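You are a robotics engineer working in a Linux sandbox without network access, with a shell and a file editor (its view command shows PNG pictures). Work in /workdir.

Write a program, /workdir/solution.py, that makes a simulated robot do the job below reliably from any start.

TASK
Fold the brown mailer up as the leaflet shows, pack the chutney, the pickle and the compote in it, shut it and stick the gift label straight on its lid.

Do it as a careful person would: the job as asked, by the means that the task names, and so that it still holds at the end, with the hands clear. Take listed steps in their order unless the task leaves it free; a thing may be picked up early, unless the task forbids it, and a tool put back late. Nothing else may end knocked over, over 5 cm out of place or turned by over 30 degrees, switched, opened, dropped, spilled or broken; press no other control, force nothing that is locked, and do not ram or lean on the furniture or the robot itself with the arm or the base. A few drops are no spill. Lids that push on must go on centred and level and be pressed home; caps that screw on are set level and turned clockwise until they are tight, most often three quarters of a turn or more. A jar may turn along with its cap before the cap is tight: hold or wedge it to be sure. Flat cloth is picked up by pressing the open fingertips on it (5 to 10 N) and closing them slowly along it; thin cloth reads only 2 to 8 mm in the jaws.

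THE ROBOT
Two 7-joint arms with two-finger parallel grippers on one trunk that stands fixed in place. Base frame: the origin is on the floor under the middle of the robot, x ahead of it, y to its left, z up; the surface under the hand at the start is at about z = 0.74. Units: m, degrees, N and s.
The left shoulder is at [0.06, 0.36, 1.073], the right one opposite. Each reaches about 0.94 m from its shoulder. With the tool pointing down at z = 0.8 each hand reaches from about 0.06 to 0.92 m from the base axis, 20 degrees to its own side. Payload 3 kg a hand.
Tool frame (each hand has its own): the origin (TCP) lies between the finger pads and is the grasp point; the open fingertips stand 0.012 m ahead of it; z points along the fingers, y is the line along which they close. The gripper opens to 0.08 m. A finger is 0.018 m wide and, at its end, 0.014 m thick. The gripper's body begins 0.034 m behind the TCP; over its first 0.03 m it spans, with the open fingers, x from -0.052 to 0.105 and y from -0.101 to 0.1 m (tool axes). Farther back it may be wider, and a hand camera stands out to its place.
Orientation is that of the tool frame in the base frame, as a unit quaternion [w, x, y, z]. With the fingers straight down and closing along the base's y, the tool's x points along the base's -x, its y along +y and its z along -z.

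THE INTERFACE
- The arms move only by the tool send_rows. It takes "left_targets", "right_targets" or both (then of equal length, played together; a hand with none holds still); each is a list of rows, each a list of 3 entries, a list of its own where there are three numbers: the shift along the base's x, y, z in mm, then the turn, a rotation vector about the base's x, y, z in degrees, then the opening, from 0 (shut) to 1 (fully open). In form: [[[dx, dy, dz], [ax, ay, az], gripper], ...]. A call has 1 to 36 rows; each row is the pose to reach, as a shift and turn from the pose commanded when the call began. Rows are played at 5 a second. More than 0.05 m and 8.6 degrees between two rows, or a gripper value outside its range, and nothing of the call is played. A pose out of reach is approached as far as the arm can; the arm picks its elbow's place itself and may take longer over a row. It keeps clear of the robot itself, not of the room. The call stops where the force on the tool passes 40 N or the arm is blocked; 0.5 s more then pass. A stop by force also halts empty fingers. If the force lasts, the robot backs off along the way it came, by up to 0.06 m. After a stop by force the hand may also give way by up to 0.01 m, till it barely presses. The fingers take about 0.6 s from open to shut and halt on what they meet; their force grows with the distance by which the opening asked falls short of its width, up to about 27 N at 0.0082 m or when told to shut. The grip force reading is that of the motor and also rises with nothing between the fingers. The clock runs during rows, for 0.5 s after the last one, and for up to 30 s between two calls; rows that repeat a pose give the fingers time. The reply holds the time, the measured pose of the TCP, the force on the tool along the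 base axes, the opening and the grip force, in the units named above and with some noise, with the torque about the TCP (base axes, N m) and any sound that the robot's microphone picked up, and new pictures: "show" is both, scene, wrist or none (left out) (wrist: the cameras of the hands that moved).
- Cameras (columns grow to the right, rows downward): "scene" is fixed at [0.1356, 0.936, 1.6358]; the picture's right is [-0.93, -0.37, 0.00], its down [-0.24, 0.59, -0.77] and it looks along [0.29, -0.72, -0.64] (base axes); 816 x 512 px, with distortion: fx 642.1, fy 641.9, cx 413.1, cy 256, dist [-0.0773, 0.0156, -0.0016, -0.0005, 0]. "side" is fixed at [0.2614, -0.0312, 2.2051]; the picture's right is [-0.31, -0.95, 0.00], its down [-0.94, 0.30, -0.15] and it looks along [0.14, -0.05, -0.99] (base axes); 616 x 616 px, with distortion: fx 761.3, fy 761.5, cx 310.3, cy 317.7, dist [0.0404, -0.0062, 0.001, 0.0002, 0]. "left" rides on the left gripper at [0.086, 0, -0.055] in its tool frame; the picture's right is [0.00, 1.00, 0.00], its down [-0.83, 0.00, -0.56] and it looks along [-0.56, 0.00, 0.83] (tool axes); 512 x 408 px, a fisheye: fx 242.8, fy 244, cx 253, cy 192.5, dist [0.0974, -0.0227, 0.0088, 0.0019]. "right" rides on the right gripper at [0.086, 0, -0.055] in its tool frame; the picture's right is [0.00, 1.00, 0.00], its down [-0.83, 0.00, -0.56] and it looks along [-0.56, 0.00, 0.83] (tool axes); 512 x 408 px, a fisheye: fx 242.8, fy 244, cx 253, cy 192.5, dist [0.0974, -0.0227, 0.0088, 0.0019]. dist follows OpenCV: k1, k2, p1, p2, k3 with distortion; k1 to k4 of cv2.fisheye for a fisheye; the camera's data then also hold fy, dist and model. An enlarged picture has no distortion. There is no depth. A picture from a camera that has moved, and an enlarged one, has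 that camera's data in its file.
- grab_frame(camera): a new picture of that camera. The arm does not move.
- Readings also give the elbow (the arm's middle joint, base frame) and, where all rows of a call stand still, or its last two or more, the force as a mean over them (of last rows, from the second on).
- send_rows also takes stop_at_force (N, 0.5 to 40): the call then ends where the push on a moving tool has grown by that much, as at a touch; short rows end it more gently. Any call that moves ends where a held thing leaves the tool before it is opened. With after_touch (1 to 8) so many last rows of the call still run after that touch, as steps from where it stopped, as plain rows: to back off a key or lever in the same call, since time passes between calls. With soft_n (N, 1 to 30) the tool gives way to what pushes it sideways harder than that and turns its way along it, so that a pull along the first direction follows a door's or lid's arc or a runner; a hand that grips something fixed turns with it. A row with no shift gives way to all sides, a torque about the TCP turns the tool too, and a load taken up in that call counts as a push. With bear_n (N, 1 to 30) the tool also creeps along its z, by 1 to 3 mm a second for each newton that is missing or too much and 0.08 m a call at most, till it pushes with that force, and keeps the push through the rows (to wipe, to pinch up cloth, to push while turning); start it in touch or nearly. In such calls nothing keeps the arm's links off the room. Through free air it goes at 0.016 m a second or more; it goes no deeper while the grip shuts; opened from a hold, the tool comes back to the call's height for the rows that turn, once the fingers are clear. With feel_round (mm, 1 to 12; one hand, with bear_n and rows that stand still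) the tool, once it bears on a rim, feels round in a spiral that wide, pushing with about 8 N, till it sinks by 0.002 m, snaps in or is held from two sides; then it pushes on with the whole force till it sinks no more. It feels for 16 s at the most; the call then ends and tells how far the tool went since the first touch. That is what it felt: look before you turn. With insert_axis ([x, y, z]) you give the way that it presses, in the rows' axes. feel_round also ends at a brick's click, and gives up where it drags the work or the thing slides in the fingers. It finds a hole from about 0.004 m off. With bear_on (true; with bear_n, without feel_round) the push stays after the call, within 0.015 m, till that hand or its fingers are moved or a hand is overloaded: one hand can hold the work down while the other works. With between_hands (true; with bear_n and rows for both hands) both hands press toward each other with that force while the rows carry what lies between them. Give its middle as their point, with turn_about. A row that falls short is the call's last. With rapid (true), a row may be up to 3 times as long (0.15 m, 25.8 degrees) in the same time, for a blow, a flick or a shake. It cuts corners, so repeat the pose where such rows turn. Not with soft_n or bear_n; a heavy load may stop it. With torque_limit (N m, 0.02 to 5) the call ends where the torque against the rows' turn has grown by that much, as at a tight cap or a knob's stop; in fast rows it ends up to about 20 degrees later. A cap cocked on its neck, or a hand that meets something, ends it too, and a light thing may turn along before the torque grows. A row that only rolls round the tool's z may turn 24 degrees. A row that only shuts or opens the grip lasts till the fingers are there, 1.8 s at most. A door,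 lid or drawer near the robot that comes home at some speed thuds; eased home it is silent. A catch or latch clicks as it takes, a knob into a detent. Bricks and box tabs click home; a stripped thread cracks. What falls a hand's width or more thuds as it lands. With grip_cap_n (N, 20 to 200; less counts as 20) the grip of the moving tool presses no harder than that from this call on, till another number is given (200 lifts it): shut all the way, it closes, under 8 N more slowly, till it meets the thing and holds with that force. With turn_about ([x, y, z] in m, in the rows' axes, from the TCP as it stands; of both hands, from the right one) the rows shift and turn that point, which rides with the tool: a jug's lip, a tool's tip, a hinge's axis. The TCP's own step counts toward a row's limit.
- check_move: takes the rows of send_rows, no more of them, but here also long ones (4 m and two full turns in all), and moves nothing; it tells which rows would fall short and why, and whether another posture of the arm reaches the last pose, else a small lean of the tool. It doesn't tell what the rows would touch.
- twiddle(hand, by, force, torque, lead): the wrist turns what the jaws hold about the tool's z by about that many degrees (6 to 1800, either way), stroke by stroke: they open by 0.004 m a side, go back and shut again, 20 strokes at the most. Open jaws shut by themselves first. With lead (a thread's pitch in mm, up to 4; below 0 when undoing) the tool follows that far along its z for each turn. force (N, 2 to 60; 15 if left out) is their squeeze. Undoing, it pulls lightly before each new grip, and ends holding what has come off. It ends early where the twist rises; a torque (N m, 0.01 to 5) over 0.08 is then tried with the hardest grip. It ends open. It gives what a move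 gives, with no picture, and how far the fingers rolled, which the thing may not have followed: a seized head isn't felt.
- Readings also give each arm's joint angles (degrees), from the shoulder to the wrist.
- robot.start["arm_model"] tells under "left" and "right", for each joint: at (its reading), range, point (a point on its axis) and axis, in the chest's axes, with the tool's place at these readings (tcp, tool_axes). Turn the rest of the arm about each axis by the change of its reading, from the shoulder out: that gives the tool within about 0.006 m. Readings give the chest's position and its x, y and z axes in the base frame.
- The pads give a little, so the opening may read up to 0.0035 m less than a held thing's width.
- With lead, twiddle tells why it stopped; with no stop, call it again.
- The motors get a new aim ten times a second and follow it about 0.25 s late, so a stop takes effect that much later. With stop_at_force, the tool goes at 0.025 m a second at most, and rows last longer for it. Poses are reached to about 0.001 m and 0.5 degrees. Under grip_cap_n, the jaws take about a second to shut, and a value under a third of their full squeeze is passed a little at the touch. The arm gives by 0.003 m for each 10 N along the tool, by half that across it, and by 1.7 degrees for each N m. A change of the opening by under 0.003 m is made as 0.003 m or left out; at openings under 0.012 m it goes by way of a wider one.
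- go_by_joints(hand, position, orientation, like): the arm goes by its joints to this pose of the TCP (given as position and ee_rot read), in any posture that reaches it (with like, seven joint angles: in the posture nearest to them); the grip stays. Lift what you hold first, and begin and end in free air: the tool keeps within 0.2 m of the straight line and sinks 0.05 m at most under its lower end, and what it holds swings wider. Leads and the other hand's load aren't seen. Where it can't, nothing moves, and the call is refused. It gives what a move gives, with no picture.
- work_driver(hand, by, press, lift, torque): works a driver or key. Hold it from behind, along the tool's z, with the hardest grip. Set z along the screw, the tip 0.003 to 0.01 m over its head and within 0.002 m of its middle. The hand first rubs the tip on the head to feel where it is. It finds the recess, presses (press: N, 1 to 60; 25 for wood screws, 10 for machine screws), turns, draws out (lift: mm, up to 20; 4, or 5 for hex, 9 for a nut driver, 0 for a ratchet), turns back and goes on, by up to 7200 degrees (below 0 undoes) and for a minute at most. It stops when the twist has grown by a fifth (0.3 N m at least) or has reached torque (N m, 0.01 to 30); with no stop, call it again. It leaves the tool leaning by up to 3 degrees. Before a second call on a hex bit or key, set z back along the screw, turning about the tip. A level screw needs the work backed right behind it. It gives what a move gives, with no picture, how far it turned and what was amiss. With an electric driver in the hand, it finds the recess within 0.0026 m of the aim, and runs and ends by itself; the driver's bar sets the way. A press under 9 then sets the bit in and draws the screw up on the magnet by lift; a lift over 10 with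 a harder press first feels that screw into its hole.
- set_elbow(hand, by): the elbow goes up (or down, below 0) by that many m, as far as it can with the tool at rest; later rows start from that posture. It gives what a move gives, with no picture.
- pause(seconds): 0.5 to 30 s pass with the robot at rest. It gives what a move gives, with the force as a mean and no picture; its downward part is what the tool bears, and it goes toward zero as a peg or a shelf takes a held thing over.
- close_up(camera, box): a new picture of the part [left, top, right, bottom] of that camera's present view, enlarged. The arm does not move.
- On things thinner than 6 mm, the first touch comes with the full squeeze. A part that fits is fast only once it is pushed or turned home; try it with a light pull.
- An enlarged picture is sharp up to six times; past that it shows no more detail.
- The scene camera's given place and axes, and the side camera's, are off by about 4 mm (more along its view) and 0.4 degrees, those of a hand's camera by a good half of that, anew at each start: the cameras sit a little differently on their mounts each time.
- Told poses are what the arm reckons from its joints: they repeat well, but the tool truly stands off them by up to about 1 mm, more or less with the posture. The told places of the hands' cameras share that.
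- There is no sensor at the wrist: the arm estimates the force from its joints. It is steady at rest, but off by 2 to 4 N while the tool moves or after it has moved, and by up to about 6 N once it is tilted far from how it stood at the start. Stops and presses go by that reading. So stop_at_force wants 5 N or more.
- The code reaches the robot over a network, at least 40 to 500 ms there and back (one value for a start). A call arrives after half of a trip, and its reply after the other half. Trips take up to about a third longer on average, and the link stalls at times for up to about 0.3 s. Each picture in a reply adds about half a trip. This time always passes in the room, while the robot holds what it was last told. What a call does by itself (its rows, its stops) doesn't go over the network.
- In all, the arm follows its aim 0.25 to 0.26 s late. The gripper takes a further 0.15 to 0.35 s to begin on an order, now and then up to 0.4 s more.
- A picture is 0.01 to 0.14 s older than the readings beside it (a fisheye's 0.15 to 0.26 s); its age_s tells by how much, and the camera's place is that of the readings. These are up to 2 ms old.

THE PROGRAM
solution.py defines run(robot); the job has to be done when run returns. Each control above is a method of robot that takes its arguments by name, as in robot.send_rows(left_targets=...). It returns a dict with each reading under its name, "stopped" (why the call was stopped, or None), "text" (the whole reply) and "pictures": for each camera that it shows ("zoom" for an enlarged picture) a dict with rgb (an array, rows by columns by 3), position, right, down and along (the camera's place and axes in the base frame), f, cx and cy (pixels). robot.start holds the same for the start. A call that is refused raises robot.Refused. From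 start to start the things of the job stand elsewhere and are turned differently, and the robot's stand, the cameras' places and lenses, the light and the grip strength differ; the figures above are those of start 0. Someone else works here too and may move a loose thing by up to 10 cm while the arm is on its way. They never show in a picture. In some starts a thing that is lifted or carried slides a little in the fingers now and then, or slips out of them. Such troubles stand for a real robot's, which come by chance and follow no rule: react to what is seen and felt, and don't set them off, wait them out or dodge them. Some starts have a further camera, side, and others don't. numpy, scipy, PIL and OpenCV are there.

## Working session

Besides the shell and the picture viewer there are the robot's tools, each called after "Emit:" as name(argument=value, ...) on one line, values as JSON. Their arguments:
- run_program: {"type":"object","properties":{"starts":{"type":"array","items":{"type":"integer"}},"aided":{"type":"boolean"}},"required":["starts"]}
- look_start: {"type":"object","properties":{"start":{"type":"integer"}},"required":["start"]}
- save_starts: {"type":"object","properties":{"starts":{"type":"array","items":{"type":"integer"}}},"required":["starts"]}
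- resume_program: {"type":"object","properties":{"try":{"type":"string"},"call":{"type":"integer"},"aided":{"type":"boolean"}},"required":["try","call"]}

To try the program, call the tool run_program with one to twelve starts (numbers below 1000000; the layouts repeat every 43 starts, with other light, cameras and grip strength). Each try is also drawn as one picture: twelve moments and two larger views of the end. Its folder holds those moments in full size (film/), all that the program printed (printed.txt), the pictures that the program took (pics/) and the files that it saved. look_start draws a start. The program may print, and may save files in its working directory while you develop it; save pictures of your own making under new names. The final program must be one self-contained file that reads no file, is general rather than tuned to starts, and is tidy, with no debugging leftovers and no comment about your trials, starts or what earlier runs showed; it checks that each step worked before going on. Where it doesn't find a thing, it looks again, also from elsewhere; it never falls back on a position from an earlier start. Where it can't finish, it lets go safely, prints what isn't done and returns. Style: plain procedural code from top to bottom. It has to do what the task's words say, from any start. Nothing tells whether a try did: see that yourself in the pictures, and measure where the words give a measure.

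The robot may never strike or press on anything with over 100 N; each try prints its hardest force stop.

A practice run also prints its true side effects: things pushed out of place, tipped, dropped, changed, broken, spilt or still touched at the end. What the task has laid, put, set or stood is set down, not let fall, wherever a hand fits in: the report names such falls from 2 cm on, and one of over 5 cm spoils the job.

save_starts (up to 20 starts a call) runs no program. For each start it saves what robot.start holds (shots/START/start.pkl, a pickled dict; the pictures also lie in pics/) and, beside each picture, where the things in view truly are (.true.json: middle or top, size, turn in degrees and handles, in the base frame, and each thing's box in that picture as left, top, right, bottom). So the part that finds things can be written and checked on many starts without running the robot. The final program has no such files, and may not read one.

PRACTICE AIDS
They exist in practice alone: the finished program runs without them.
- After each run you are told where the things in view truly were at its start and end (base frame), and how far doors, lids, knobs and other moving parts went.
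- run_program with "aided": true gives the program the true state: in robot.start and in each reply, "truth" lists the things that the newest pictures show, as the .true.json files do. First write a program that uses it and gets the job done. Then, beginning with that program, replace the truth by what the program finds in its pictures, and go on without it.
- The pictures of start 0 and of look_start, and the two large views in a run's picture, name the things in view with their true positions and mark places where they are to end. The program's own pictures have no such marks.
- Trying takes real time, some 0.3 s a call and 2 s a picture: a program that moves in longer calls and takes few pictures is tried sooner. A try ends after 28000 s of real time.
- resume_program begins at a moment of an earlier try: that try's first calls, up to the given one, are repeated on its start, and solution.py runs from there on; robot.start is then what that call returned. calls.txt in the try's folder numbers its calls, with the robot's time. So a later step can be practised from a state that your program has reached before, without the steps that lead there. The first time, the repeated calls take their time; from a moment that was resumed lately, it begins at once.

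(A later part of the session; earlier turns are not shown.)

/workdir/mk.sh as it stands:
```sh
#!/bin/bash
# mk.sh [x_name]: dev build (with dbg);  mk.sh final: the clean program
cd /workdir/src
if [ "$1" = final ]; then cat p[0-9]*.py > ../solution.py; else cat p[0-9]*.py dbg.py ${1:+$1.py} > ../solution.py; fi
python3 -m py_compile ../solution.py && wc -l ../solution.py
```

Emit:
run_program(starts=[453,424,393,445,464,448], aided=true)

```text
start 453: the program ran to its end; ended at 756 s after 489 calls; force stops 1, the hardest at 40 N; side effects: none; picture: runs/135_start453/film.png
truly, at the start (base frame, m): brown mailer middle [0.462, -0.092, 0.741], turned -101.0 degrees; chutney middle [0.485, 0.23, 0.762], turned -102.0 degrees; brown mailer inside top [0.466, -0.092, 0.743], turned -101.0 degrees; pickle middle [0.677, 0.186, 0.762], turned 172.0 degrees; compote middle [0.386, 0.281, 0.762], turned -58.0 degrees; gift label middle [0.693, -0.358, 0.815], turned -122.0 degrees; brown mailer back wall middle [0.561, -0.11, 0.741], turned to -0.0 degrees (shut 90.0, open 0.0); brown mailer right back ear middle [0.534, -0.243, 0.741], turned to 0.0 degrees (shut 90.0, open 0.0); brown mailer right outer wall middle [0.435, -0.232, 0.741], turned to 0.0 degrees (shut 90.0, open 0.0); brown mailer lid middle [0.659, -0.129, 0.741], turned to -0.0 degrees (shut 90.0, open 0.0); brown mailer left inner wall middle [0.502, 0.123, 0.741], turned to 0.0 degrees (shut 90.0, open 0.0); brown mailer right lid wing middle [0.637, -0.25, 0.741], turned to 0.0 degrees (shut 90.0, open 0.0); brown mailer right wall top middle [0.428, -0.269, 0.741], turned to 0.0 degrees (shut 90.0, open 0.0); brown mailer left wall top middle [0.495, 0.086, 0.741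], turned to 0.0 degrees (shut 90.0, open 0.0); brown mailer left back ear middle [0.585, 0.022, 0.741], turned to 0.0 degrees (shut 90.0, open 0.0); brown mailer right inner wall middle [0.421, -0.306, 0.741], turned to 0.0 degrees (shut 90.0, open 0.0)
truly, at the end (base frame, m): gift label middle [0.693, -0.358, 0.815], turned -122.0 degrees; brown mailer left wall top middle [0.456, 0.137, 0.811], turned to 87.7 degrees (shut 90.0, open 0.0); brown mailer left outer wall middle [0.456, 0.14, 0.776], turned to 89.6 degrees (shut 90.0, open 0.0); brown mailer left inner wall middle [0.456, 0.133, 0.777], turned to 91.7 degrees (shut 90.0, open 0.0); brown mailer left lid wing middle [0.457, 0.127, 0.782], turned to 93.5 degrees (shut 90.0, open 0.0); brown mailer left front ear middle [0.419, 0.136, 0.775], turned to 89.6 degrees (shut 90.0, open 0.0); brown mailer lid middle [0.46, 0.032, 0.808], turned to 91.0 degrees (shut 90.0, open 0.0); brown mailer tuck flap middle [0.396, 0.03, 0.775], turned to 88.7 degrees (shut 90.0, open 0.0); brown mailer front wall middle [0.392, 0.03, 0.776], turned to 89.3 degrees (shut 90.0, open 0.0); brown mailer back wall middle [0.525, 0.034, 0.776], turned to 91.1 degrees (shut 90.0, open 0.0); brown mailer right wall top middle [0.463, -0.074, 0.811], turned to 87.5 degrees (shut 90.0, open 0.0); brown mailer right outer wall middle [0.463, -0.077, 0.776], turned to 89.6 degrees (shut 90.0, open 0.0); brown mailer right lid wing middle [0.463, -0.066, 0.782], turned to 89.2 degrees (shut 90.0, open 0.0); brown mailer right inner wall middle [0.463, -0.07, 0.777], turned to 91.9 degrees (shut 90.0, open 0.0); label feeder middle [0.715, -0.372, 0.777], turned -122.0 degrees
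truly, parts that move: brown mailer back wall turns from 90 (shut) to 0 (open) degrees: -0 at the start, -0 to 92 on the way, 91.1 at the end; brown mailer right back ear turns from 90 (shut) to 0 (open) degrees: 0 at the start, 0 to 172 on the way, 89.6 at the end; brown mailer right outer wall turns from 90 (shut) to 0 (open) degrees: 0 at the start, 0 to 90.4 on the way, 89.6 at the end; brown mailer lid turns from 90 (shut) to 0 (open) degrees: -0 at the start, -0.9 to 91 on the way, 91 at the end; brown mailer left inner wall turns from 90 (shut) to 0 (open) degrees: 0 at the start, 0 to 140.2 on the way, 91.7 at the end; brown mailer right lid wing turns from 90 (shut) to 0 (open) degrees: 0 at the start, -14 to 172 on the way, 89.2 at the end; brown mailer right wall top turns from 90 (shut) to 0 (open) degrees: 0 at the start, -0.2 to 88.7 on the way, 87.5 at the end; brown mailer left wall top turns from 90 (shut) to 0 (open) degrees: 0 at the start, -0.3 to 89.1 on the way, 87.7 at the end
DONE

start 424: the program ran to its end; ended at 786 s after 482 calls; force stops 0; side effects: none; picture: runs/135_start424/film.png
truly, at the start (base frame, m): brown mailer middle [0.365, 0.042, 0.741], turned -81.0 degrees; chutney middle [0.476, 0.314, 0.762], turned 116.0 degrees; brown mailer inside top [0.369, 0.042, 0.743], turned -81.0 degrees; pickle middle [0.572, 0.278, 0.762], turned -24.0 degrees; compote middle [0.725, 0.126, 0.762], turned -89.0 degrees; gift label middle [0.436, -0.425, 0.815], turned -60.0 degrees; brown mailer right lid wing middle [0.583, -0.049, 0.741], turned to 0.0 degrees (shut 90.0, open 0.0); brown mailer right back ear middle [0.485, -0.076, 0.741], turned to 0.0 degrees (shut 90.0, open 0.0); brown mailer left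 back ear middle [0.443, 0.19, 0.741], turned to 0.0 degrees (shut 90.0, open 0.0); brown mailer left inner wall middle [0.332, 0.257, 0.741], turned to 0.0 degrees (shut 90.0, open 0.0); brown mailer left lid wing middle [0.545, 0.194, 0.741], turned to 0.0 degrees (shut 90.0, open 0.0); brown mailer left wall top middle [0.337, 0.22, 0.741], turned to 0.0 degrees (shut 90.0, open 0.0); brown mailer left outer wall middle [0.343, 0.183, 0.741], turned to 0.0 degrees (shut 90.0, open 0.0); brown mailer right wall top middle [0.393, -0.137, 0.741], turned to 0.0 degrees (shut 90.0, open 0.0); brown mailer right outer wall middle [0.387, -0.1, 0.741], turned to 0.0 degrees (shut 90.0, open 0.0); brown mailer right inner wall middle [0.399, -0.174, 0.741], turned to 0.0 degrees (shut 90.0, open 0.0)
truly, at the end (base frame, m): gift label middle [0.436, -0.425, 0.815], turned -60.0 degrees; brown mailer left wall top middle [0.459, 0.137, 0.811], turned to 86.8 degrees (shut 90.0, open 0.0); brown mailer left outer wall middle [0.459, 0.141, 0.776], turned to 89.6 degrees (shut 90.0, open 0.0); brown mailer left inner wall middle [0.459, 0.134, 0.777], turned to 92.6 degrees (shut 90.0, open 0.0); brown mailer left lid wing middle [0.459, 0.127, 0.782], turned to 94.7 degrees (shut 90.0, open 0.0); brown mailer left front ear middle [0.422, 0.137, 0.775], turned to 89.6 degrees (shut 90.0, open 0.0); brown mailer lid middle [0.46, 0.032, 0.808], turned to 91.0 degrees (shut 90.0, open 0.0); brown mailer tuck flap middle [0.395, 0.032, 0.775], turned to 88.7 degrees (shut 90.0, open 0.0); brown mailer front wall middle [0.392, 0.032, 0.776], turned to 89.3 degrees (shut 90.0, open 0.0); brown mailer back wall middle [0.525, 0.033, 0.776], turned to 91.1 degrees (shut 90.0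, open 0.0); label feeder middle [0.459, -0.412, 0.777], turned -60.0 degrees; brown mailer right wall top middle [0.46, -0.073, 0.811], turned to 86.0 degrees (shut 90.0, open 0.0); brown mailer right outer wall middle [0.46, -0.076, 0.776], turned to 89.6 degrees (shut 90.0, open 0.0); brown mailer right lid wing middle [0.46, -0.065, 0.782], turned to 89.2 degrees (shut 90.0, open 0.0); brown mailer right inner wall middle [0.46, -0.069, 0.777], turned to 93.4 degrees (shut 90.0, open 0.0)
truly, parts that move: brown mailer right lid wing turns from 90 (shut) to 0 (open) degrees: 0 at the start, -6.3 to 172 on the way, 89.2 at the end; brown mailer right back ear turns from 90 (shut) to 0 (open) degrees: 0 at the start, 0 to 172 on the way, 89.6 at the end; brown mailer left back ear turns from 90 (shut) to 0 (open) degrees: 0 at the start, 0 to 172 on the way, 89.6 at the end; brown mailer left inner wall turns from 90 (shut) to 0 (open) degrees: 0 at the start, 0 to 140.8 on the way, 92.6 at the end; brown mailer left lid wing turns from 90 (shut) to 0 (open) degrees: 0 at the start, -2.9 to 172 on the way, 94.7 at the end; brown mailer left wall top turns from 90 (shut) to 0 (open) degrees: 0 at the start, -0.3 to 89.6 on the way, 86.8 at the end; brown mailer left outer wall turns from 90 (shut) to 0 (open) degrees: 0 at the start, 0 to 90.4 on the way, 89.6 at the end; brown mailer right wall top turns from 90 (shut) to 0 (open) degrees: 0 at the start, -0.3 to 88.9 on the way, 86 at the end
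DONE

start 393: the program ran to its end; ended at 772 s after 474 calls; force stops 1, the hardest at 40 N; side effects: none; picture: runs/135_start393/film.png
truly, at the start (base frame, m): brown mailer middle [0.485, 0.149, 0.741], turned -113.0 degrees; chutney middle [0.751, 0.31, 0.762], turned -38.0 degrees; brown mailer inside top [0.489, 0.147, 0.743], turned -113.0 degrees; pickle middle [0.423, 0.399, 0.762], turned -136.0 degrees; compote middle [0.659, 0.317, 0.762], turned -142.0 degrees; gift label middle [0.535, -0.333, 0.815], turned -61.0 degrees; brown mailer right back ear middle [0.523, -0.015, 0.741], turned to 0.0 degrees (shut 90.0, open 0.0); brown mailer right lid wing middle [0.621, -0.044, 0.741], turned to 0.0 degrees (shut 90.0, open 0.0); brown mailer right inner wall middle [0.399, -0.051, 0.741], turned to 0.0 degrees (shut 90.0, open 0.0); brown mailer left inner wall middle [0.572, 0.349, 0.741], turned to 0.0 degrees (shut 90.0, open 0.0); brown mailer right wall top middle [0.413, -0.017, 0.741], turned to 0.0 degrees (shut 90.0, open 0.0); brown mailer left wall top middle [0.557, 0.315, 0.741], turned to 0.0 degrees (shut 90.0, open 0.0); brown mailer right outer wall middle [0.428, 0.017, 0.741], turned to 0.0 degrees (shut 90.0, open 0.0); brown mailer left front ear middle [0.447, 0.312, 0.741], turned to -0.0 degrees (shut 90.0, open 0.0); brown mailer left outer wall middle [0.542, 0.28, 0.741], turned to 0.0 degrees (shut 90.0, open 0.0); label feeder middle [0.557, -0.321, 0.777], turned -61.0 degrees
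truly, at the end (base frame, m): gift label middle [0.535, -0.333, 0.815], turned -61.0 degrees; brown mailer left wall top middle [0.463, 0.136, 0.811], turned to 87.0 degrees (shut 90.0, open 0.0); brown mailer left outer wall middle [0.463, 0.139, 0.776], turned to 89.6 degrees (shut 90.0, open 0.0); brown mailer left lid wing middle [0.463, 0.127, 0.782], turned to 91.9 degrees (shut 90.0, open 0.0); brown mailer left inner wall middle [0.463, 0.132, 0.777], turned to 92.4 degrees (shut 90.0, open 0.0); brown mailer left front ear middle [0.426, 0.136, 0.775], turned to 89.6 degrees (shut 90.0, open 0.0); label feeder middle [0.557, -0.321, 0.777], turned -61.0 degrees; brown mailer lid middle [0.462, 0.031, 0.808], turned to 91.0 degrees (shut 90.0, open 0.0); brown mailer tuck flap middle [0.398, 0.031, 0.775], turned to 88.6 degrees (shut 90.0, open 0.0); brown mailer front wall middle [0.395, 0.031, 0.776], turned to 89.3 degrees (shut 90.0, open 0.0); brown mailer back wall middle [0.528, 0.03, 0.776], turned to 91.0 degrees (shut 90.0, open 0.0); brown mailer right wall top middle [0.461, -0.075, 0.811], turned to 85.0 degrees (shut 90.0, open 0.0); brown mailer right outer wall middle [0.461, -0.078, 0.776], turned to 89.6 degrees (shut 90.0, open 0.0); brown mailer right lid wing middle [0.461, -0.067, 0.782], turned to 89.2 degrees (shut 90.0, open 0.0); brown mailer right inner wall middle [0.461, -0.071, 0.777], turned to 94.4 degrees (shut 90.0, open 0.0)
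truly, parts that move: brown mailer right back ear turns from 90 (shut) to 0 (open) degrees: 0 at the start, 0 to 172 on the way, 89.6 at the end; brown mailer right lid wing turns from 90 (shut) to 0 (open) degrees: 0 at the start, -6.6 to 172 on the way, 89.2 at the end; brown mailer right inner wall turns from 90 (shut) to 0 (open) degrees: 0 at the start, 0 to 140 on the way, 94.4 at the end; brown mailer left inner wall turns from 90 (shut) to 0 (open) degrees: 0 at the start, 0 to 140.3 on the way, 92.4 at the end; brown mailer right wall top turns from 90 (shut) to 0 (open) degrees: 0 at the start, -0.2 to 88.4 on the way, 85 at the end; brown mailer left wall top turns from 90 (shut) to 0 (open) degrees: 0 at the start, -0.3 to 89.7 on the way, 87 at the end; brown mailer right outer wall turns from 90 (shut) to 0 (open) degrees: 0 at the start, 0 to 90.4 on the way, 89.6 at the end; brown mailer left front ear turns from 90 (shut) to 0 (open) degrees: -0 at the start, -0 to 172 on the way, 89.6 at the end
DONE

start 445: the program ran to its end; ended at 786 s after 478 calls; force stops 1, the hardest at 40 N; side effects: none; picture: runs/135_start445/film.png
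truly, at the start (base frame, m): brown mailer middle [0.522, -0.123, 0.741], turned -67.0 degrees; chutney middle [0.382, 0.266, 0.762], turned 127.0 degrees; brown mailer inside top [0.526, -0.121, 0.743], turned -67.0 degrees; pickle middle [0.566, 0.194, 0.762], turned 164.0 degrees; compote middle [0.675, 0.153, 0.762], turned 93.0 degrees; gift label middle [0.626, -0.436, 0.815], turned -126.0 degrees; brown mailer left lid wing middle [0.66, 0.069, 0.741], turned to 0.0 degrees (shut 90.0, open 0.0); brown mailer left back ear middle [0.561, 0.04, 0.741], turned to 0.0 degrees (shut 90.0, open 0.0); brown mailer right outer wall middle [0.577, -0.255, 0.741], turned to 0.0 degrees (shut 90.0, open 0.0); brown mailer right front ear middle [0.482, -0.286, 0.741], turned to -0.0 degrees (shut 90.0, open 0.0); brown mailer right wall top middle [0.592, -0.289, 0.741], turned to 0.0 degrees (shut 90.0, open 0.0); brown mailer front wall middle [0.429, -0.162, 0.741], turned to 0.0 degrees (shut 90.0, open 0.0); brown mailer tuck flap middle [0.795, -0.008, 0.741], turned to -0.0 degrees (shut 90.0, open 0.0); brown mailer lid middle [0.707, -0.045, 0.741], turned to -0.0 degrees (shut 90.0, open 0.0); brown mailer right inner wall middle [0.606, -0.324, 0.741], turned to 0.0 degrees (shut 90.0, open 0.0); brown mailer right back ear middle [0.666, -0.209, 0.741], turned to 0.0 degrees (shut 90.0, open 0.0)
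truly, at the end (base frame, m): gift label middle [0.626, -0.436, 0.815], turned -126.0 degrees; brown mailer left wall top middle [0.456, 0.113, 0.811], turned to 86.2 degrees (shut 90.0, open 0.0); brown mailer left outer wall middle [0.456, 0.116, 0.776], turned to 89.6 degrees (shut 90.0, open 0.0); brown mailer left inner wall middle [0.456, 0.109, 0.777], turned to 93.1 degrees (shut 90.0, open 0.0); brown mailer left lid wing middle [0.457, 0.104, 0.782], turned to 93.2 degrees (shut 90.0, open 0.0); brown mailer left front ear middle [0.419, 0.11, 0.775], turned to 89.6 degrees (shut 90.0, open 0.0); brown mailer lid middle [0.466, 0.008, 0.808], turned to 91.0 degrees (shut 90.0, open 0.0); brown mailer tuck flap middle [0.402, 0.003, 0.775], turned to 88.6 degrees (shut 90.0, open 0.0); brown mailer front wall middle [0.399, 0.002, 0.776], turned to 89.3 degrees (shut 90.0, open 0.0); brown mailer back wall middle [0.531, 0.014, 0.776], turned to 91.0 degrees (shut 90.0, open 0.0); brown mailer right wall top middle [0.475, -0.096, 0.811], turned to 87.6 degrees (shut 90.0, open 0.0); brown mailer right outer wall middle [0.476, -0.1, 0.776], turned to 89.6 degrees (shut 90.0, open 0.0); brown mailer right lid wing middle [0.475, -0.089, 0.782], turned to 89.2 degrees (shut 90.0, open 0.0); brown mailer right inner wall middle [0.475, -0.093, 0.777], turned to 91.8 degrees (shut 90.0, open 0.0); label feeder middle [0.647, -0.451, 0.777], turned -126.0 degrees
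truly, parts that move: brown mailer left lid wing turns from 90 (shut) to 0 (open) degrees: 0 at the start, -2.8 to 172 on the way, 93.2 at the end; brown mailer left back ear turns from 90 (shut) to 0 (open) degrees: 0 at the start, 0 to 172 on the way, 89.6 at the end; brown mailer right outer wall turns from 90 (shut) to 0 (open) degrees: 0 at the start, 0 to 90.4 on the way, 89.6 at the end; brown mailer right front ear turns from 90 (shut) to 0 (open) degrees: -0 at the start, -0 to 172 on the way, 89.6 at the end; brown mailer right wall top turns from 90 (shut) to 0 (open) degrees: 0 at the start, -0.3 to 88.8 on the way, 87.6 at the end; brown mailer front wall turns from 90 (shut) to 0 (open) degrees: 0 at the start, 0 to 90.3 on the way, 89.3 at the end; brown mailer tuck flap turns from 90 (shut) to 0 (open) degrees: -0 at the start, -0.6 to 117.8 on the way, 88.6 at the end; brown mailer lid turns from 90 (shut) to 0 (open) degrees: -0 at the start, -1 to 91 on the way, 91 at the end
DONE

start 464: the program ran to its end; ended at 767 s after 487 calls; force stops 0; side effects: none; picture: runs/135_start464/film.png
truly, at the start (base frame, m): brown mailer middle [0.423, -0.053, 0.741], turned -82.0 degrees; chutney middle [0.399, 0.23, 0.762], turned -2.0 degrees; brown mailer inside top [0.427, -0.053, 0.743], turned -82.0 degrees; pickle middle [0.618, 0.228, 0.762], turned 157.0 degrees; compote middle [0.443, 0.306, 0.762], turned -19.0 degrees; gift label middle [0.643, -0.432, 0.815], turned -125.0 degrees; brown mailer right lid wing middle [0.64, -0.146, 0.741], turned to 0.0 degrees (shut 90.0, open 0.0); brown mailer right back ear middle [0.541, -0.173, 0.741], turned to 0.0 degrees (shut 90.0, open 0.0); brown mailer left back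 ear middle [0.502, 0.095, 0.741], turned to 0.0 degrees (shut 90.0, open 0.0); brown mailer left inner wall middle [0.392, 0.163, 0.741], turned to 0.0 degrees (shut 90.0, open 0.0); brown mailer left lid wing middle [0.605, 0.097, 0.741], turned to 0.0 degrees (shut 90.0, open 0.0); brown mailer left wall top middle [0.397, 0.126, 0.741], turned to 0.0 degrees (shut 90.0, open 0.0); brown mailer lid middle [0.621, -0.025, 0.741], turned to -0.0 degrees (shut 90.0, open 0.0); brown mailer left outer wall middle [0.402, 0.088, 0.741], turned to 0.0 degrees (shut 90.0, open 0.0); brown mailer back wall middle [0.523, -0.039, 0.741], turned to -0.0 degrees (shut 90.0, open 0.0); brown mailer right outer wall middle [0.443, -0.195, 0.741], turned to 0.0 degrees (shut 90.0, open 0.0)
truly, at the end (base frame, m): gift label middle [0.643, -0.432, 0.815], turned -125.0 degrees; brown mailer left wall top middle [0.441, 0.116, 0.811], turned to 87.6 degrees (shut 90.0, open 0.0); brown mailer left outer wall middle [0.441, 0.119, 0.776], turned to 89.6 degrees (shut 90.0, open 0.0); brown mailer left inner wall middle [0.441, 0.112, 0.777], turned to 91.8 degrees (shut 90.0, open 0.0); brown mailer left lid wing middle [0.441, 0.106, 0.782], turned to 94.7 degrees (shut 90.0, open 0.0); brown mailer left front ear middle [0.404, 0.114, 0.775], turned to 89.6 degrees (shut 90.0, open 0.0); brown mailer lid middle [0.445, 0.011, 0.808], turned to 90.9 degrees (shut 90.0, open 0.0); brown mailer tuck flap middle [0.381, 0.008, 0.775], turned to 88.7 degrees (shut 90.0, open 0.0); brown mailer front wall middle [0.378, 0.008, 0.776], turned to 89.3 degrees (shut 90.0, open 0.0); brown mailer back wall middle [0.511, 0.014, 0.776], turned to 91.1 degrees (shut 90.0, open 0.0);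 brown mailer right wall top middle [0.45, -0.094, 0.811], turned to 87.9 degrees (shut 90.0, open 0.0); brown mailer right outer wall middle [0.45, -0.097, 0.776], turned to 89.6 degrees (shut 90.0, open 0.0); brown mailer right lid wing middle [0.449, -0.086, 0.782], turned to 89.2 degrees (shut 90.0, open 0.0); brown mailer right inner wall middle [0.45, -0.09, 0.777], turned to 91.5 degrees (shut 90.0, open 0.0); label feeder middle [0.664, -0.447, 0.777], turned -125.0 degrees; leaflet middle [0.906, -0.158, 0.873], turned -86.0 degrees
truly, parts that move: brown mailer right lid wing turns from 90 (shut) to 0 (open) degrees: 0 at the start, -7.5 to 172 on the way, 89.2 at the end; brown mailer right back ear turns from 90 (shut) to 0 (open) degrees: 0 at the start, 0 to 172 on the way, 89.6 at the end; brown mailer left back ear turns from 90 (shut) to 0 (open) degrees: 0 at the start, 0 to 172 on the way, 89.6 at the end; brown mailer left inner wall turns from 90 (shut) to 0 (open) degrees: 0 at the start, 0 to 140.5 on the way, 91.8 at the end; brown mailer left lid wing turns from 90 (shut) to 0 (open) degrees: 0 at the start, -2.8 to 172 on the way, 94.7 at the end; brown mailer left wall top turns from 90 (shut) to 0 (open) degrees: 0 at the start, -0.4 to 89.3 on the way, 87.6 at the end; brown mailer lid turns from 90 (shut) to 0 (open) degrees: -0 at the start, -1.2 to 91 on the way, 90.9 at the end; brown mailer left outer wall turns from 90 (shut) to 0 (open) degrees: 0 at the start, 0 to 90.4 on the way, 89.6 at the end
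DONE

start 448: the program ran to its end; ended at 787 s after 481 calls; force stops 0; side effects: none; picture: runs/135_start448/film.png
truly, at the start (base frame, m): brown mailer middle [0.538, -0.155, 0.741], turned -96.0 degrees; chutney middle [0.487, 0.249, 0.762], turned -167.0 degrees; brown mailer inside top [0.542, -0.155, 0.743], turned -96.0 degrees; pickle middle [0.574, 0.173, 0.762], turned 157.0 degrees; compote middle [0.697, 0.089, 0.762], turned 70.0 degrees; gift label middle [0.603, -0.486, 0.815], turned -72.0 degrees; brown mailer right wall top middle [0.518, -0.334, 0.741], turned to 0.0 degrees (shut 90.0, open 0.0); brown mailer right outer wall middle [0.522, -0.297, 0.741], turned to 0.0 degrees (shut 90.0, open 0.0); brown mailer right front ear middle [0.424, -0.278, 0.741], turned to -0.0 degrees (shut 90.0, open 0.0); brown mailer right inner wall middle [0.514, -0.371, 0.741], turned to 0.0 degrees (shut 90.0, open 0.0); brown mailer right back ear middle [0.622, -0.3, 0.741], turned to 0.0 degrees (shut 90.0, open 0.0); brown mailer front wall middle [0.438, -0.144, 0.741], turned to 0.0 degrees (shut 90.0, open 0.0); label feeder middle [0.627, -0.478, 0.777], turned -72.0 degrees; brown mailer back wall middle [0.639, -0.166, 0.741], turned to -0.0 degrees (shut 90.0, open 0.0); brown mailer right lid wing middle [0.725, -0.299, 0.741], turned to 0.0 degrees (shut 90.0, open 0.0); brown mailer left inner wall middle [0.562, 0.062, 0.741], turned to 0.0 degrees (shut 90.0, open 0.0)
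truly, at the end (base frame, m): gift label middle [0.603, -0.486, 0.815], turned -72.0 degrees; brown mailer left wall top middle [0.456, 0.121, 0.811], turned to 86.0 degrees (shut 90.0, open 0.0); brown mailer left outer wall middle [0.455, 0.124, 0.776], turned to 89.6 degrees (shut 90.0, open 0.0); brown mailer left inner wall middle [0.456, 0.117, 0.777], turned to 93.4 degrees (shut 90.0, open 0.0); brown mailer left lid wing middle [0.456, 0.111, 0.782], turned to 93.6 degrees (shut 90.0, open 0.0); brown mailer left front ear middle [0.419, 0.118, 0.775], turned to 89.6 degrees (shut 90.0, open 0.0); brown mailer lid middle [0.464, 0.016, 0.808], turned to 91.0 degrees (shut 90.0, open 0.0); brown mailer tuck flap middle [0.4, 0.011, 0.775], turned to 88.7 degrees (shut 90.0, open 0.0); brown mailer front wall middle [0.397, 0.01, 0.776], turned to 89.3 degrees (shut 90.0, open 0.0); brown mailer back wall middle [0.53, 0.021, 0.776], turned to 91.1 degrees (shut 90.0, open 0.0); brown mailer right wall top middle [0.473, -0.089, 0.811], turned to 87.4 degrees (shut 90.0, open 0.0); brown mailer right outer wall middle [0.473, -0.092, 0.776], turned to 89.6 degrees (shut 90.0, open 0.0); brown mailer right lid wing middle [0.472, -0.081, 0.782], turned to 89.2 degrees (shut 90.0, open 0.0); brown mailer right inner wall middle [0.473, -0.085, 0.777], turned to 92.0 degrees (shut 90.0, open 0.0); label feeder middle [0.627, -0.478, 0.777], turned -72.0 degrees
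truly, parts that move: brown mailer right wall top turns from 90 (shut) to 0 (open) degrees: 0 at the start, -0.2 to 88.7 on the way, 87.4 at the end; brown mailer right outer wall turns from 90 (shut) to 0 (open) degrees: 0 at the start, 0 to 90.5 on the way, 89.6 at the end; brown mailer right front ear turns from 90 (shut) to 0 (open) degrees: -0 at the start, -0 to 172 on the way, 89.6 at the end; brown mailer right inner wall turns from 90 (shut) to 0 (open) degrees: 0 at the start, 0 to 139.7 on the way, 92 at the end; brown mailer right back ear turns from 90 (shut) to 0 (open) degrees: 0 at the start, 0 to 172 on the way, 89.6 at the end; brown mailer front wall turns from 90 (shut) to 0 (open) degrees: 0 at the start, 0 to 91.1 on the way, 89.3 at the end; brown mailer back wall turns from 90 (shut) to 0 (open) degrees: -0 at the start, -0 to 92 on the way, 91.1 at the end; brown mailer right lid wing turns from 90 (shut) to 0 (open) degrees: 0 at the start, -11.1 to 172 on the way, 89.2 at the end
DONE
```

```bash
cd /workdir; rm -rf src_bak17; cp -r src src_bak17; for s in 453 424 393 445 464 448; do echo "== $s"; grep -E "WING" runs/135_start$s/log.txt | cut -c1-120; grep -E "STOP|SHORT|SOUND.*thud" runs/135_start$s/log.txt | cut -c1-120; sed -n '/WING.*after/,$p' runs/135_start$s/log.txt | grep " mv " | head -4 | sed 's/ l[ri]=[0-9]*//g; s/ r[ri]=[0-9]*//g' | cut -c1-130; done; ./mk.sh final; diff final_v16.py.txt solution.py; awk 'length>120' solution.py | wc -l
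```

```text
== 453
  WING 472 before err [ 2.   3.5 -0.8] {'B': 90.4, 'L': 0.5, 'T': 107.4, 'lw': 93.6, 'rw': 103.5} tilt 0
  WING 478 after err [2.5 2.2 1.1] {'B': 90.4, 'L': 1.1, 'T': 108.0, 'lw': 93.6, 'rw': 83.9} tilt 0
  STOP 276 stopped in row 7 (left hand): the held thing left the tool; the commanded pose is now the measured o
  STOP 325 stopped in row 5 (left hand): the force on the tool passed its limit at 40 N (the readings are from 
  STOP 359 stopped in row 5 (left hand): the held thing left the tool; the commanded pose is now the measured o
  STOP 466 stopped in row 13 (left hand): the held thing left the tool; the commanded pose is now the measured 
  STOP 479 stopped in row 4 (left hand): the held thing left the tool; the commanded pose is now the measured o
    mv 480 l[ 49.9   0.3 163. ] g56.4 F[-1.  0.  5.] L=2 T=118 lw=94 rw=84
    mv 481 l[-19.3   0.  110.1] g56.0 F[ 1. -2.  4.] L=53 T=119 lw=94
    mv 482 l[-25.7   0.1  86.8] g56.0 F[-1. -2.  4.] L=68 T=119 lw=94
    mv 483 l[-59.9  -0.2  69.2] g80.0 F[ 1.  0. 11.] lw=94
== 424
  WING 461 before err [ 2.8  5.8 -0.8] {'B': 90.4, 'L': 1.4, 'T': 107.9, 'lw': 94.9, 'rw': 103.5} tilt 0
  WING 469 after err [3.3 4.6 1.1] {'B': 90.6, 'L': 1.9, 'T': 109.3, 'lw': 94.8, 'rw': 83.9} tilt 0
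  STOP 463 stopped in row 1 (left hand): the held thing left the tool; the commanded pose is now the measured o
  STOP 470 stopped in row 4 (left hand): the held thing left the tool; the commanded pose is now the measured o
    mv 471 l[ 50.   -0.2 163.4] g56.3 F[-3. -0.  6.] L=3 T=119 lw=95 rw=84
    mv 472 l[-18.   -0.3 111.1] g56.3 F[-2. -3.  2.] L=52 T=120 lw=95
    mv 473 l[-25.6  -0.1  87.4] g56.3 F[-2. -5.  2.] L=68 T=120 lw=95
    mv 474 l[-60.4   0.1  69.4] g79.7 F[-5.  2. 12.] lw=95
== 393
  WING 457 before err [ 2.6  4.6 -0.9] {'B': 90.1, 'L': 1.0, 'T': 105.9, 'lw': 92.0, 'rw': 103.5} tilt 0
  WING 463 after err [2.6 3.4 1.1] {'B': 90.3, 'L': 1.4, 'T': 106.9, 'lw': 92.0, 'rw': 83.9} tilt 0
  STOP 310 stopped in row 3 (right hand): the held thing left the tool; the commanded pose is now the measured 
  STOP 312 stopped in row 5 (right hand): the held thing left the tool; the commanded pose is now the measured 
  STOP 318 stopped in row 5 (left hand): the force on the tool passed its limit at 40 N (the readings are from 
  STOP 464 stopped in row 4 (left hand): the held thing left the tool; the commanded pose is now the measured o
    mv 465 l[ 49.8  -0.3 162.9] g54.7 F[-0.  1.  2.] L=2 T=118 rw=84
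    mv 466 l[-18.9   0.1 110.5] g54.9 F[0. 1. 5.] L=54 T=119
    mv 467 l[-26.4  -0.2  86.6] g54.9 F[-1. -1.  3.] L=69 T=118
    mv 468 l[-61.3  -0.3  68.8] g79.4 F[-2.  1. 10.]
== 445
  WING 461 before err [3.  2.5 0.7] {'B': 90.5, 'L': 1.9, 'T': 106.1, 'lw': 93.4, 'rw': 103.5} tilt 0
  WING 467 after err [4.1 2.1 1.8] {'B': 90.5, 'L': 2.2, 'T': 106.0, 'lw': 93.3, 'rw': 83.9} tilt 0
  STOP 277 stopped in row 5 (left hand): the held thing left the tool; the commanded pose is now the measured o
  STOP 332 stopped in row 6 (left hand): the force on the tool passed its limit at 40 N (the readings are from 
  STOP 468 stopped in row 3 (left hand): the held thing left the tool; the commanded pose is now the measured o
    mv 469 l[ 49.6  -0.2 162.8] g56.7 F[1. 1. 6.] L=3 T=118 lw=93 rw=84
    mv 470 l[-18.6  -0.7 110.1] g56.4 F[ 0. -2.  3.] L=54 T=118 lw=93
    mv 471 l[-26.   -0.5  86.5] g56.4 F[ 2. -3.  2.] L=69 T=117 lw=93
    mv 472 l[-59.8  -0.2  69.3] g79.2 F[-1.  2. 13.] lw=93
== 464
  WING 470 before err [ 3.   4.7 -1.1] {'B': 90.6, 'L': 1.2, 'T': 106.1, 'lw': 95.0, 'rw': 103.5} tilt 0
  WING 476 after err [3.7 3.3 1.1] {'B': 90.7, 'L': 1.6, 'T': 107.0, 'lw': 95.0, 'rw': 83.9} tilt 0
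  STOP 280 stopped in row 7 (left hand): the held thing left the tool; the commanded pose is now the measured o
  STOP 335 stopped in row 6 (right hand): the held thing left the tool; the commanded pose is now the measured 
  STOP 464 stopped in row 13 (left hand): the held thing left the tool; the commanded pose is now the measured 
  STOP 477 stopped in row 4 (left hand): the held thing left the tool; the commanded pose is now the measured o
    mv 478 l[ 50.3   0.3 163.2] g56.1 F[-1. -3.  1.] L=2 T=116 lw=95 rw=84
    mv 479 l[-18.5  -0.1 110.4] g55.9 F[ 0. -3.  2.] L=52 T=119 lw=95
    mv 480 l[-25.9  -0.2  87.1] g55.9 F[ 2. -1.  5.] L=68 T=118 lw=95
    mv 481 l[-60.1   0.2  68.9] g79.8 F[-1. -1. 12.] lw=95
== 448
  WING 464 before err [ 2.   3.2 -0.3] {'B': 90.4, 'L': 0.9, 'T': 107.3, 'lw': 93.7, 'rw': 103.5} tilt 0
  WING 470 after err [2.4 2.2 1.4] {'B': 90.5, 'L': 1.4, 'T': 107.6, 'lw': 93.7, 'rw': 83.9} tilt 0
  STOP 329 stopped in row 7 (right hand): the held thing left the tool; the commanded pose is now the measured 
  STOP 471 stopped in row 4 (left hand): the held thing left the tool; the commanded pose is now the measured o
    mv 472 l[ 50.4   0.3 163.1] g55.2 F[-4.  1.  4.] L=2 T=116 lw=94 rw=84
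    mv 473 l[-18.8  -0.9 110.5] g55.3 F[-1. -2.  5.] L=54 T=118 lw=94
    mv 474 l[-25.8  -0.5  87. ] g55.4 F[-1. -1.  3.] L=69 T=116 lw=94
    mv 475 l[-60.6  -0.3  68.8] g79.9 F[-2.  3. 11.] lw=94
1636 ../solution.py
1420c1420
< def tuck_claw(lid):
---
> def tuck_claw(lid, tuck=118):
1422c1422
<     tip = outer_face(118, 38) + (0, LID_LENGTH)
---
>     tip = outer_face(tuck, 38) + (0, LID_LENGTH)
1426a1427
>     """Bend the tuck flap under, but not yet so far that it traps the right wing."""
1434c1435
<                      *(behind(angle, 38) for angle in (55, 70, 85, 100, 118)), tuck_claw(0), speed=80, dwell=2))
---
>                      *(behind(angle, 38) for angle in (55, 70, 85, 100, 109)), tuck_claw(0, 109), speed=80, dwell=2))
1439c1440,1441
<     move('left', *map(tuck_claw, np.linspace(0, 55, 8)))
---
>     move('left', tuck_claw(0), speed=20, dwell=2)
>     move('left', *map(tuck_claw, np.linspace(0, 55, 8)[1:]))
0
```

Emit:
run_program(starts=[473,476,478,481,487,490,493,496,498,504,508,514])

```text
start 473: the program ran to its end; ended at 829 s after 528 calls; force stops 1, the hardest at 40 N; side effects: none; picture: runs/136_start473/film.png
truly, at the start (base frame, m): brown mailer middle [0.431, -0.148, 0.741], turned -110.0 degrees; chutney middle [0.441, 0.29, 0.762], turned -128.0 degrees; brown mailer inside top [0.435, -0.149, 0.743], turned -110.0 degrees; pickle middle [0.624, 0.074, 0.762], turned 168.0 degrees; compote middle [0.386, 0.162, 0.762], turned -153.0 degrees; gift label middle [0.458, -0.481, 0.815], turned -94.0 degrees; brown mailer left inner wall middle [0.506, 0.057, 0.741], turned to 0.0 degrees (shut 90.0, open 0.0); brown mailer right back ear middle [0.478, -0.309, 0.741], turned to 0.0 degrees (shut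 90.0, open 0.0); brown mailer left wall top middle [0.493, 0.022, 0.741], turned to 0.0 degrees (shut 90.0, open 0.0); label feeder middle [0.484, -0.483, 0.777], turned -94.0 degrees; brown mailer right lid wing middle [0.577, -0.333, 0.741], turned to 0.0 degrees (shut 90.0, open 0.0); brown mailer right outer wall middle [0.381, -0.282, 0.741], turned to 0.0 degrees (shut 90.0, open 0.0); brown mailer right wall top middle [0.368, -0.317, 0.741], turned to 0.0 degrees (shut 90.0, open 0.0); brown mailer left outer wall middle [0.48, -0.013, 0.741], turned to 0.0 degrees (shut 90.0, open 0.0); brown mailer right inner wall middle [0.355, -0.352, 0.741], turned to 0.0 degrees (shut 90.0, open 0.0); brown mailer back wall middle [0.526, -0.183, 0.741], turned to -0.0 degrees (shut 90.0, open 0.0)
truly, at the end (base frame, m): brown mailer middle [0.462, 0.016, 0.741], turned -86.0 degrees; brown mailer inside top [0.466, 0.017, 0.743], turned -86.0 degrees; pickle middle [0.432, 0.072, 0.765], turned -171.0 degrees; compote middle [0.44, -0.016, 0.765], turned -149.0 degrees; gift label middle [0.466, -0.006, 0.81], turned -86.0 degrees; brown mailer lid middle [0.463, 0.016, 0.808], turned to 91.5 degrees (shut 90.0, open 0.0); brown mailer back wall middle [0.528, 0.021, 0.776], turned to 90.6 degrees (shut 90.0, open 0.0); brown mailer right wall top middle [0.469, -0.089, 0.811], turned to 87.5 degrees (shut 90.0, open 0.0); brown mailer left wall top middle [0.455, 0.121, 0.811], turned to 87.9 degrees (shut 90.0, open 0.0); brown mailer left lid wing middle [0.457, 0.112, 0.782], turned to 93.5 degrees (shut 90.0, open 0.0); brown mailer right lid wing middle [0.469, -0.081, 0.782], turned to 89.2 degrees (shut 90.0, open 0.0); brown mailer tuck flap middle [0.399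, 0.012, 0.775], turned to 88.1 degrees (shut 90.0, open 0.0); brown mailer front wall middle [0.395, 0.012, 0.776], turned to 89.4 degrees (shut 90.0, open 0.0); brown mailer right inner wall middle [0.469, -0.085, 0.777], turned to 91.9 degrees (shut 90.0, open 0.0); brown mailer left inner wall middle [0.455, 0.118, 0.777], turned to 91.5 degrees (shut 90.0, open 0.0); brown mailer right back ear middle [0.505, -0.086, 0.774], turned to 89.6 degrees (shut 90.0, open 0.0)
truly, parts that move: brown mailer left inner wall turns from 90 (shut) to 0 (open) degrees: 0 at the start, 0 to 140.5 on the way, 91.5 at the end; brown mailer right back ear turns from 90 (shut) to 0 (open) degrees: 0 at the start, 0 to 172 on the way, 89.6 at the end; brown mailer left wall top turns from 90 (shut) to 0 (open) degrees: 0 at the start, -0.2 to 89.5 on the way, 87.9 at the end; brown mailer right lid wing turns from 90 (shut) to 0 (open) degrees: 0 at the start, -8.6 to 172 on the way, 89.2 at the end; brown mailer right outer wall turns from 90 (shut) to 0 (open) degrees: 0 at the start, 0 to 90.4 on the way, 89.6 at the end; brown mailer right wall top turns from 90 (shut) to 0 (open) degrees: 0 at the start, -0.2 to 88.7 on the way, 87.5 at the end; brown mailer left outer wall turns from 90 (shut) to 0 (open) degrees: 0 at the start, 0 to 90.4 on the way, 89.6 at the end; brown mailer right inner wall turns from 90 (shut) to 0 (open) degrees: 0 at the start, 0 to 138.9 on the way, 91.9 at the end
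The mailer is folded, packed, shut and labelled.

start 476: the program ran to its end; ended at 1077 s after 561 calls; force stops 0; side effects: none; picture: runs/136_start476/film.png
truly, at the start (base frame, m): brown mailer middle [0.506, -0.067, 0.741], turned -56.0 degrees; chutney middle [0.628, 0.22, 0.762], turned -14.0 degrees; brown mailer inside top [0.51, -0.065, 0.743], turned -56.0 degrees; pickle middle [0.466, 0.347, 0.762], turned 111.0 degrees; compote middle [0.797, 0.183, 0.762], turned -123.0 degrees; gift label middle [0.698, -0.33, 0.815], turned -81.0 degrees; brown mailer right front ear middle [0.5, -0.235, 0.741], turned to -0.0 degrees (shut 90.0, open 0.0); brown mailer right outer wall middle [0.587, -0.186, 0.741], turned to 0.0 degrees (shut 90.0, open 0.0); brown mailer front wall middle [0.423, -0.124, 0.741], turned to 0.0 degrees (shut 90.0, open 0.0); brown mailer right wall top middle [0.608, -0.217, 0.741], turned to 0.0 degrees (shut 90.0, open 0.0); brown mailer right inner wall middle [0.629, -0.248, 0.741], turned to 0.0 degrees (shut 90.0, open 0.0); brown mailer left back ear middle [0.513, 0.101, 0.741], turned to 0.0 degrees (shut 90.0, open 0.0); brown mailer left inner wall middle [0.384, 0.113, 0.741], turned to 0.0 degrees (shut 90.0, open 0.0); brown mailer left lid wing middle [0.604, 0.148, 0.741], turned to 0.0 degrees (shut 90.0, open 0.0); brown mailer left wall top middle [0.405, 0.083, 0.741], turned to 0.0 degrees (shut 90.0, open 0.0); brown mailer right back ear middle [0.665, -0.123, 0.741], turned to 0.0 degrees (shut 90.0, open 0.0)
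truly, at the end (base frame, m): brown mailer middle [0.462, 0.019, 0.741], turned -91.0 degrees; chutney middle [0.489, 0.023, 0.765], turned -34.0 degrees; brown mailer inside top [0.466, 0.019, 0.743], turned -91.0 degrees; pickle middle [0.438, 0.078, 0.765], turned 126.0 degrees; compote middle [0.438, -0.011, 0.765], turned -123.0 degrees; gift label middle [0.458, 0.0, 0.81], turned -91.0 degrees; brown mailer lid middle [0.462, 0.019, 0.808], turned to 91.5 degrees (shut 90.0, open 0.0); brown mailer back wall middle [0.528, 0.019, 0.776], turned to 90.6 degrees (shut 90.0, open 0.0); brown mailer left wall top middle [0.463, 0.124, 0.811], turned to 86.3 degrees (shut 90.0, open 0.0); brown mailer right wall top middle [0.46, -0.086, 0.811], turned to 87.1 degrees (shut 90.0, open 0.0); brown mailer left lid wing middle [0.463, 0.114, 0.782], turned to 94.3 degrees (shut 90.0, open 0.0); brown mailer right lid wing middle [0.461, -0.078, 0.782], turned to 89.2 degrees (shut 90.0, open 0.0); brown mailer tuck flap middle [0.398, 0.02, 0.775], turned to 88.1 degrees (shut 90.0, open 0.0); brown mailer front wall middle [0.395, 0.02, 0.776], turned to 89.4 degrees (shut 90.0, open 0.0); brown mailer left inner wall middle [0.463, 0.121, 0.777], turned to 93.1 degrees (shut 90.0, open 0.0); brown mailer right inner wall middle [0.461, -0.082, 0.777], turned to 92.3 degrees (shut 90.0, open 0.0)
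truly, parts that move: brown mailer right front ear turns from 90 (shut) to 0 (open) degrees: -0 at the start, -0 to 172 on the way, 89.6 at the end; brown mailer right outer wall turns from 90 (shut) to 0 (open) degrees: 0 at the start, 0 to 90.4 on the way, 89.6 at the end; brown mailer front wall turns from 90 (shut) to 0 (open) degrees: 0 at the start, 0 to 89.5 on the way, 89.4 at the end; brown mailer right wall top turns from 90 (shut) to 0 (open) degrees: 0 at the start, -0.3 to 89.5 on the way, 87.1 at the end; brown mailer right inner wall turns from 90 (shut) to 0 (open) degrees: 0 at the start, 0 to 139 on the way, 92.3 at the end; brown mailer left back ear turns from 90 (shut) to 0 (open) degrees: 0 at the start, 0 to 172 on the way, 89.6 at the end; brown mailer left inner wall turns from 90 (shut) to 0 (open) degrees: 0 at the start, 0 to 139.6 on the way, 93.1 at the end; brown mailer left lid wing turns from 90 (shut) to 0 (open) degrees: 0 at the start, -2.4 to 172 on the way, 94.3 at the end
The mailer is folded, packed, shut and labelled.

start 478: the program ran to its end; ended at 1053 s after 537 calls; force stops 0; side effects: none; picture: runs/136_start478/film.png
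truly, at the start (base frame, m): brown mailer middle [0.416, -0.031, 0.741], turned -98.0 degrees; chutney middle [0.6, 0.178, 0.762], turned -58.0 degrees; brown mailer inside top [0.419, -0.032, 0.743], turned -98.0 degrees; pickle middle [0.714, 0.156, 0.762], turned 87.0 degrees; compote middle [0.379, 0.396, 0.762], turned -85.0 degrees; gift label middle [0.602, -0.409, 0.815], turned -122.0 degrees; label feeder middle [0.625, -0.423, 0.777], turned -122.0 degrees; brown mailer right lid wing middle [0.599, -0.179, 0.741], turned to 0.0 degrees (shut 90.0, open 0.0); brown mailer right back ear middle [0.497, -0.178, 0.741], turned to 0.0 degrees (shut 90.0, open 0.0); brown mailer left inner wall middle [0.444, 0.185, 0.741], turned to 0.0 degrees (shut 90.0, open 0.0); brown mailer left wall top middle [0.439, 0.148, 0.741], turned to 0.0 degrees (shut 90.0, open 0.0); brown mailer left outer wall middle [0.434, 0.111, 0.741], turned to 0.0 degrees (shut 90.0, open 0.0); brown mailer lid middle [0.614, -0.057, 0.741], turned to -0.0 degrees (shut 90.0, open 0.0); brown mailer tuck flap middle [0.709, -0.07, 0.741], turned to -0.0 degrees (shut 90.0, open 0.0); brown mailer left back ear middle [0.532, 0.09, 0.741], turned to 0.0 degrees (shut 90.0, open 0.0); brown mailer right inner wall middle [0.387, -0.247, 0.741], turned to 0.0 degrees (shut 90.0, open 0.0)
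truly, at the end (base frame, m): brown mailer middle [0.459, 0.028, 0.741], turned -89.0 degrees; chutney middle [0.487, 0.03, 0.765], turned -57.0 degrees; brown mailer inside top [0.463, 0.028, 0.743], turned -89.0 degrees; pickle middle [0.433, 0.084, 0.765], turned 87.0 degrees; compote middle [0.434, -0.004, 0.765], turned -84.0 degrees; gift label middle [0.457, 0.007, 0.81], turned -90.0 degrees; brown mailer lid middle [0.459, 0.028, 0.808], turned to 91.5 degrees (shut 90.0, open 0.0); brown mailer back wall middle [0.525, 0.029, 0.776], turned to 90.6 degrees (shut 90.0, open 0.0); brown mailer right wall top middle [0.46, -0.077, 0.811], turned to 86.1 degrees (shut 90.0, open 0.0); brown mailer left wall top middle [0.458, 0.133, 0.811], turned to 86.4 degrees (shut 90.0, open 0.0); brown mailer left lid wing middle [0.458, 0.123, 0.782], turned to 94.4 degrees (shut 90.0, open 0.0); brown mailer right lid wing middle [0.46, -0.069, 0.782], turned to 89.2 degrees (shut 90.0, open 0.0); brown mailer tuck flap middle [0.395, 0.028, 0.775], turned to 88.1 degrees (shut 90.0, open 0.0); brown mailer front wall middle [0.392, 0.028, 0.776], turned to 89.4 degrees (shut 90.0, open 0.0); brown mailer right inner wall middle [0.459, -0.073, 0.777], turned to 93.3 degrees (shut 90.0, open 0.0); brown mailer left inner wall middle [0.458, 0.13, 0.777], turned to 93.0 degrees (shut 90.0, open 0.0)
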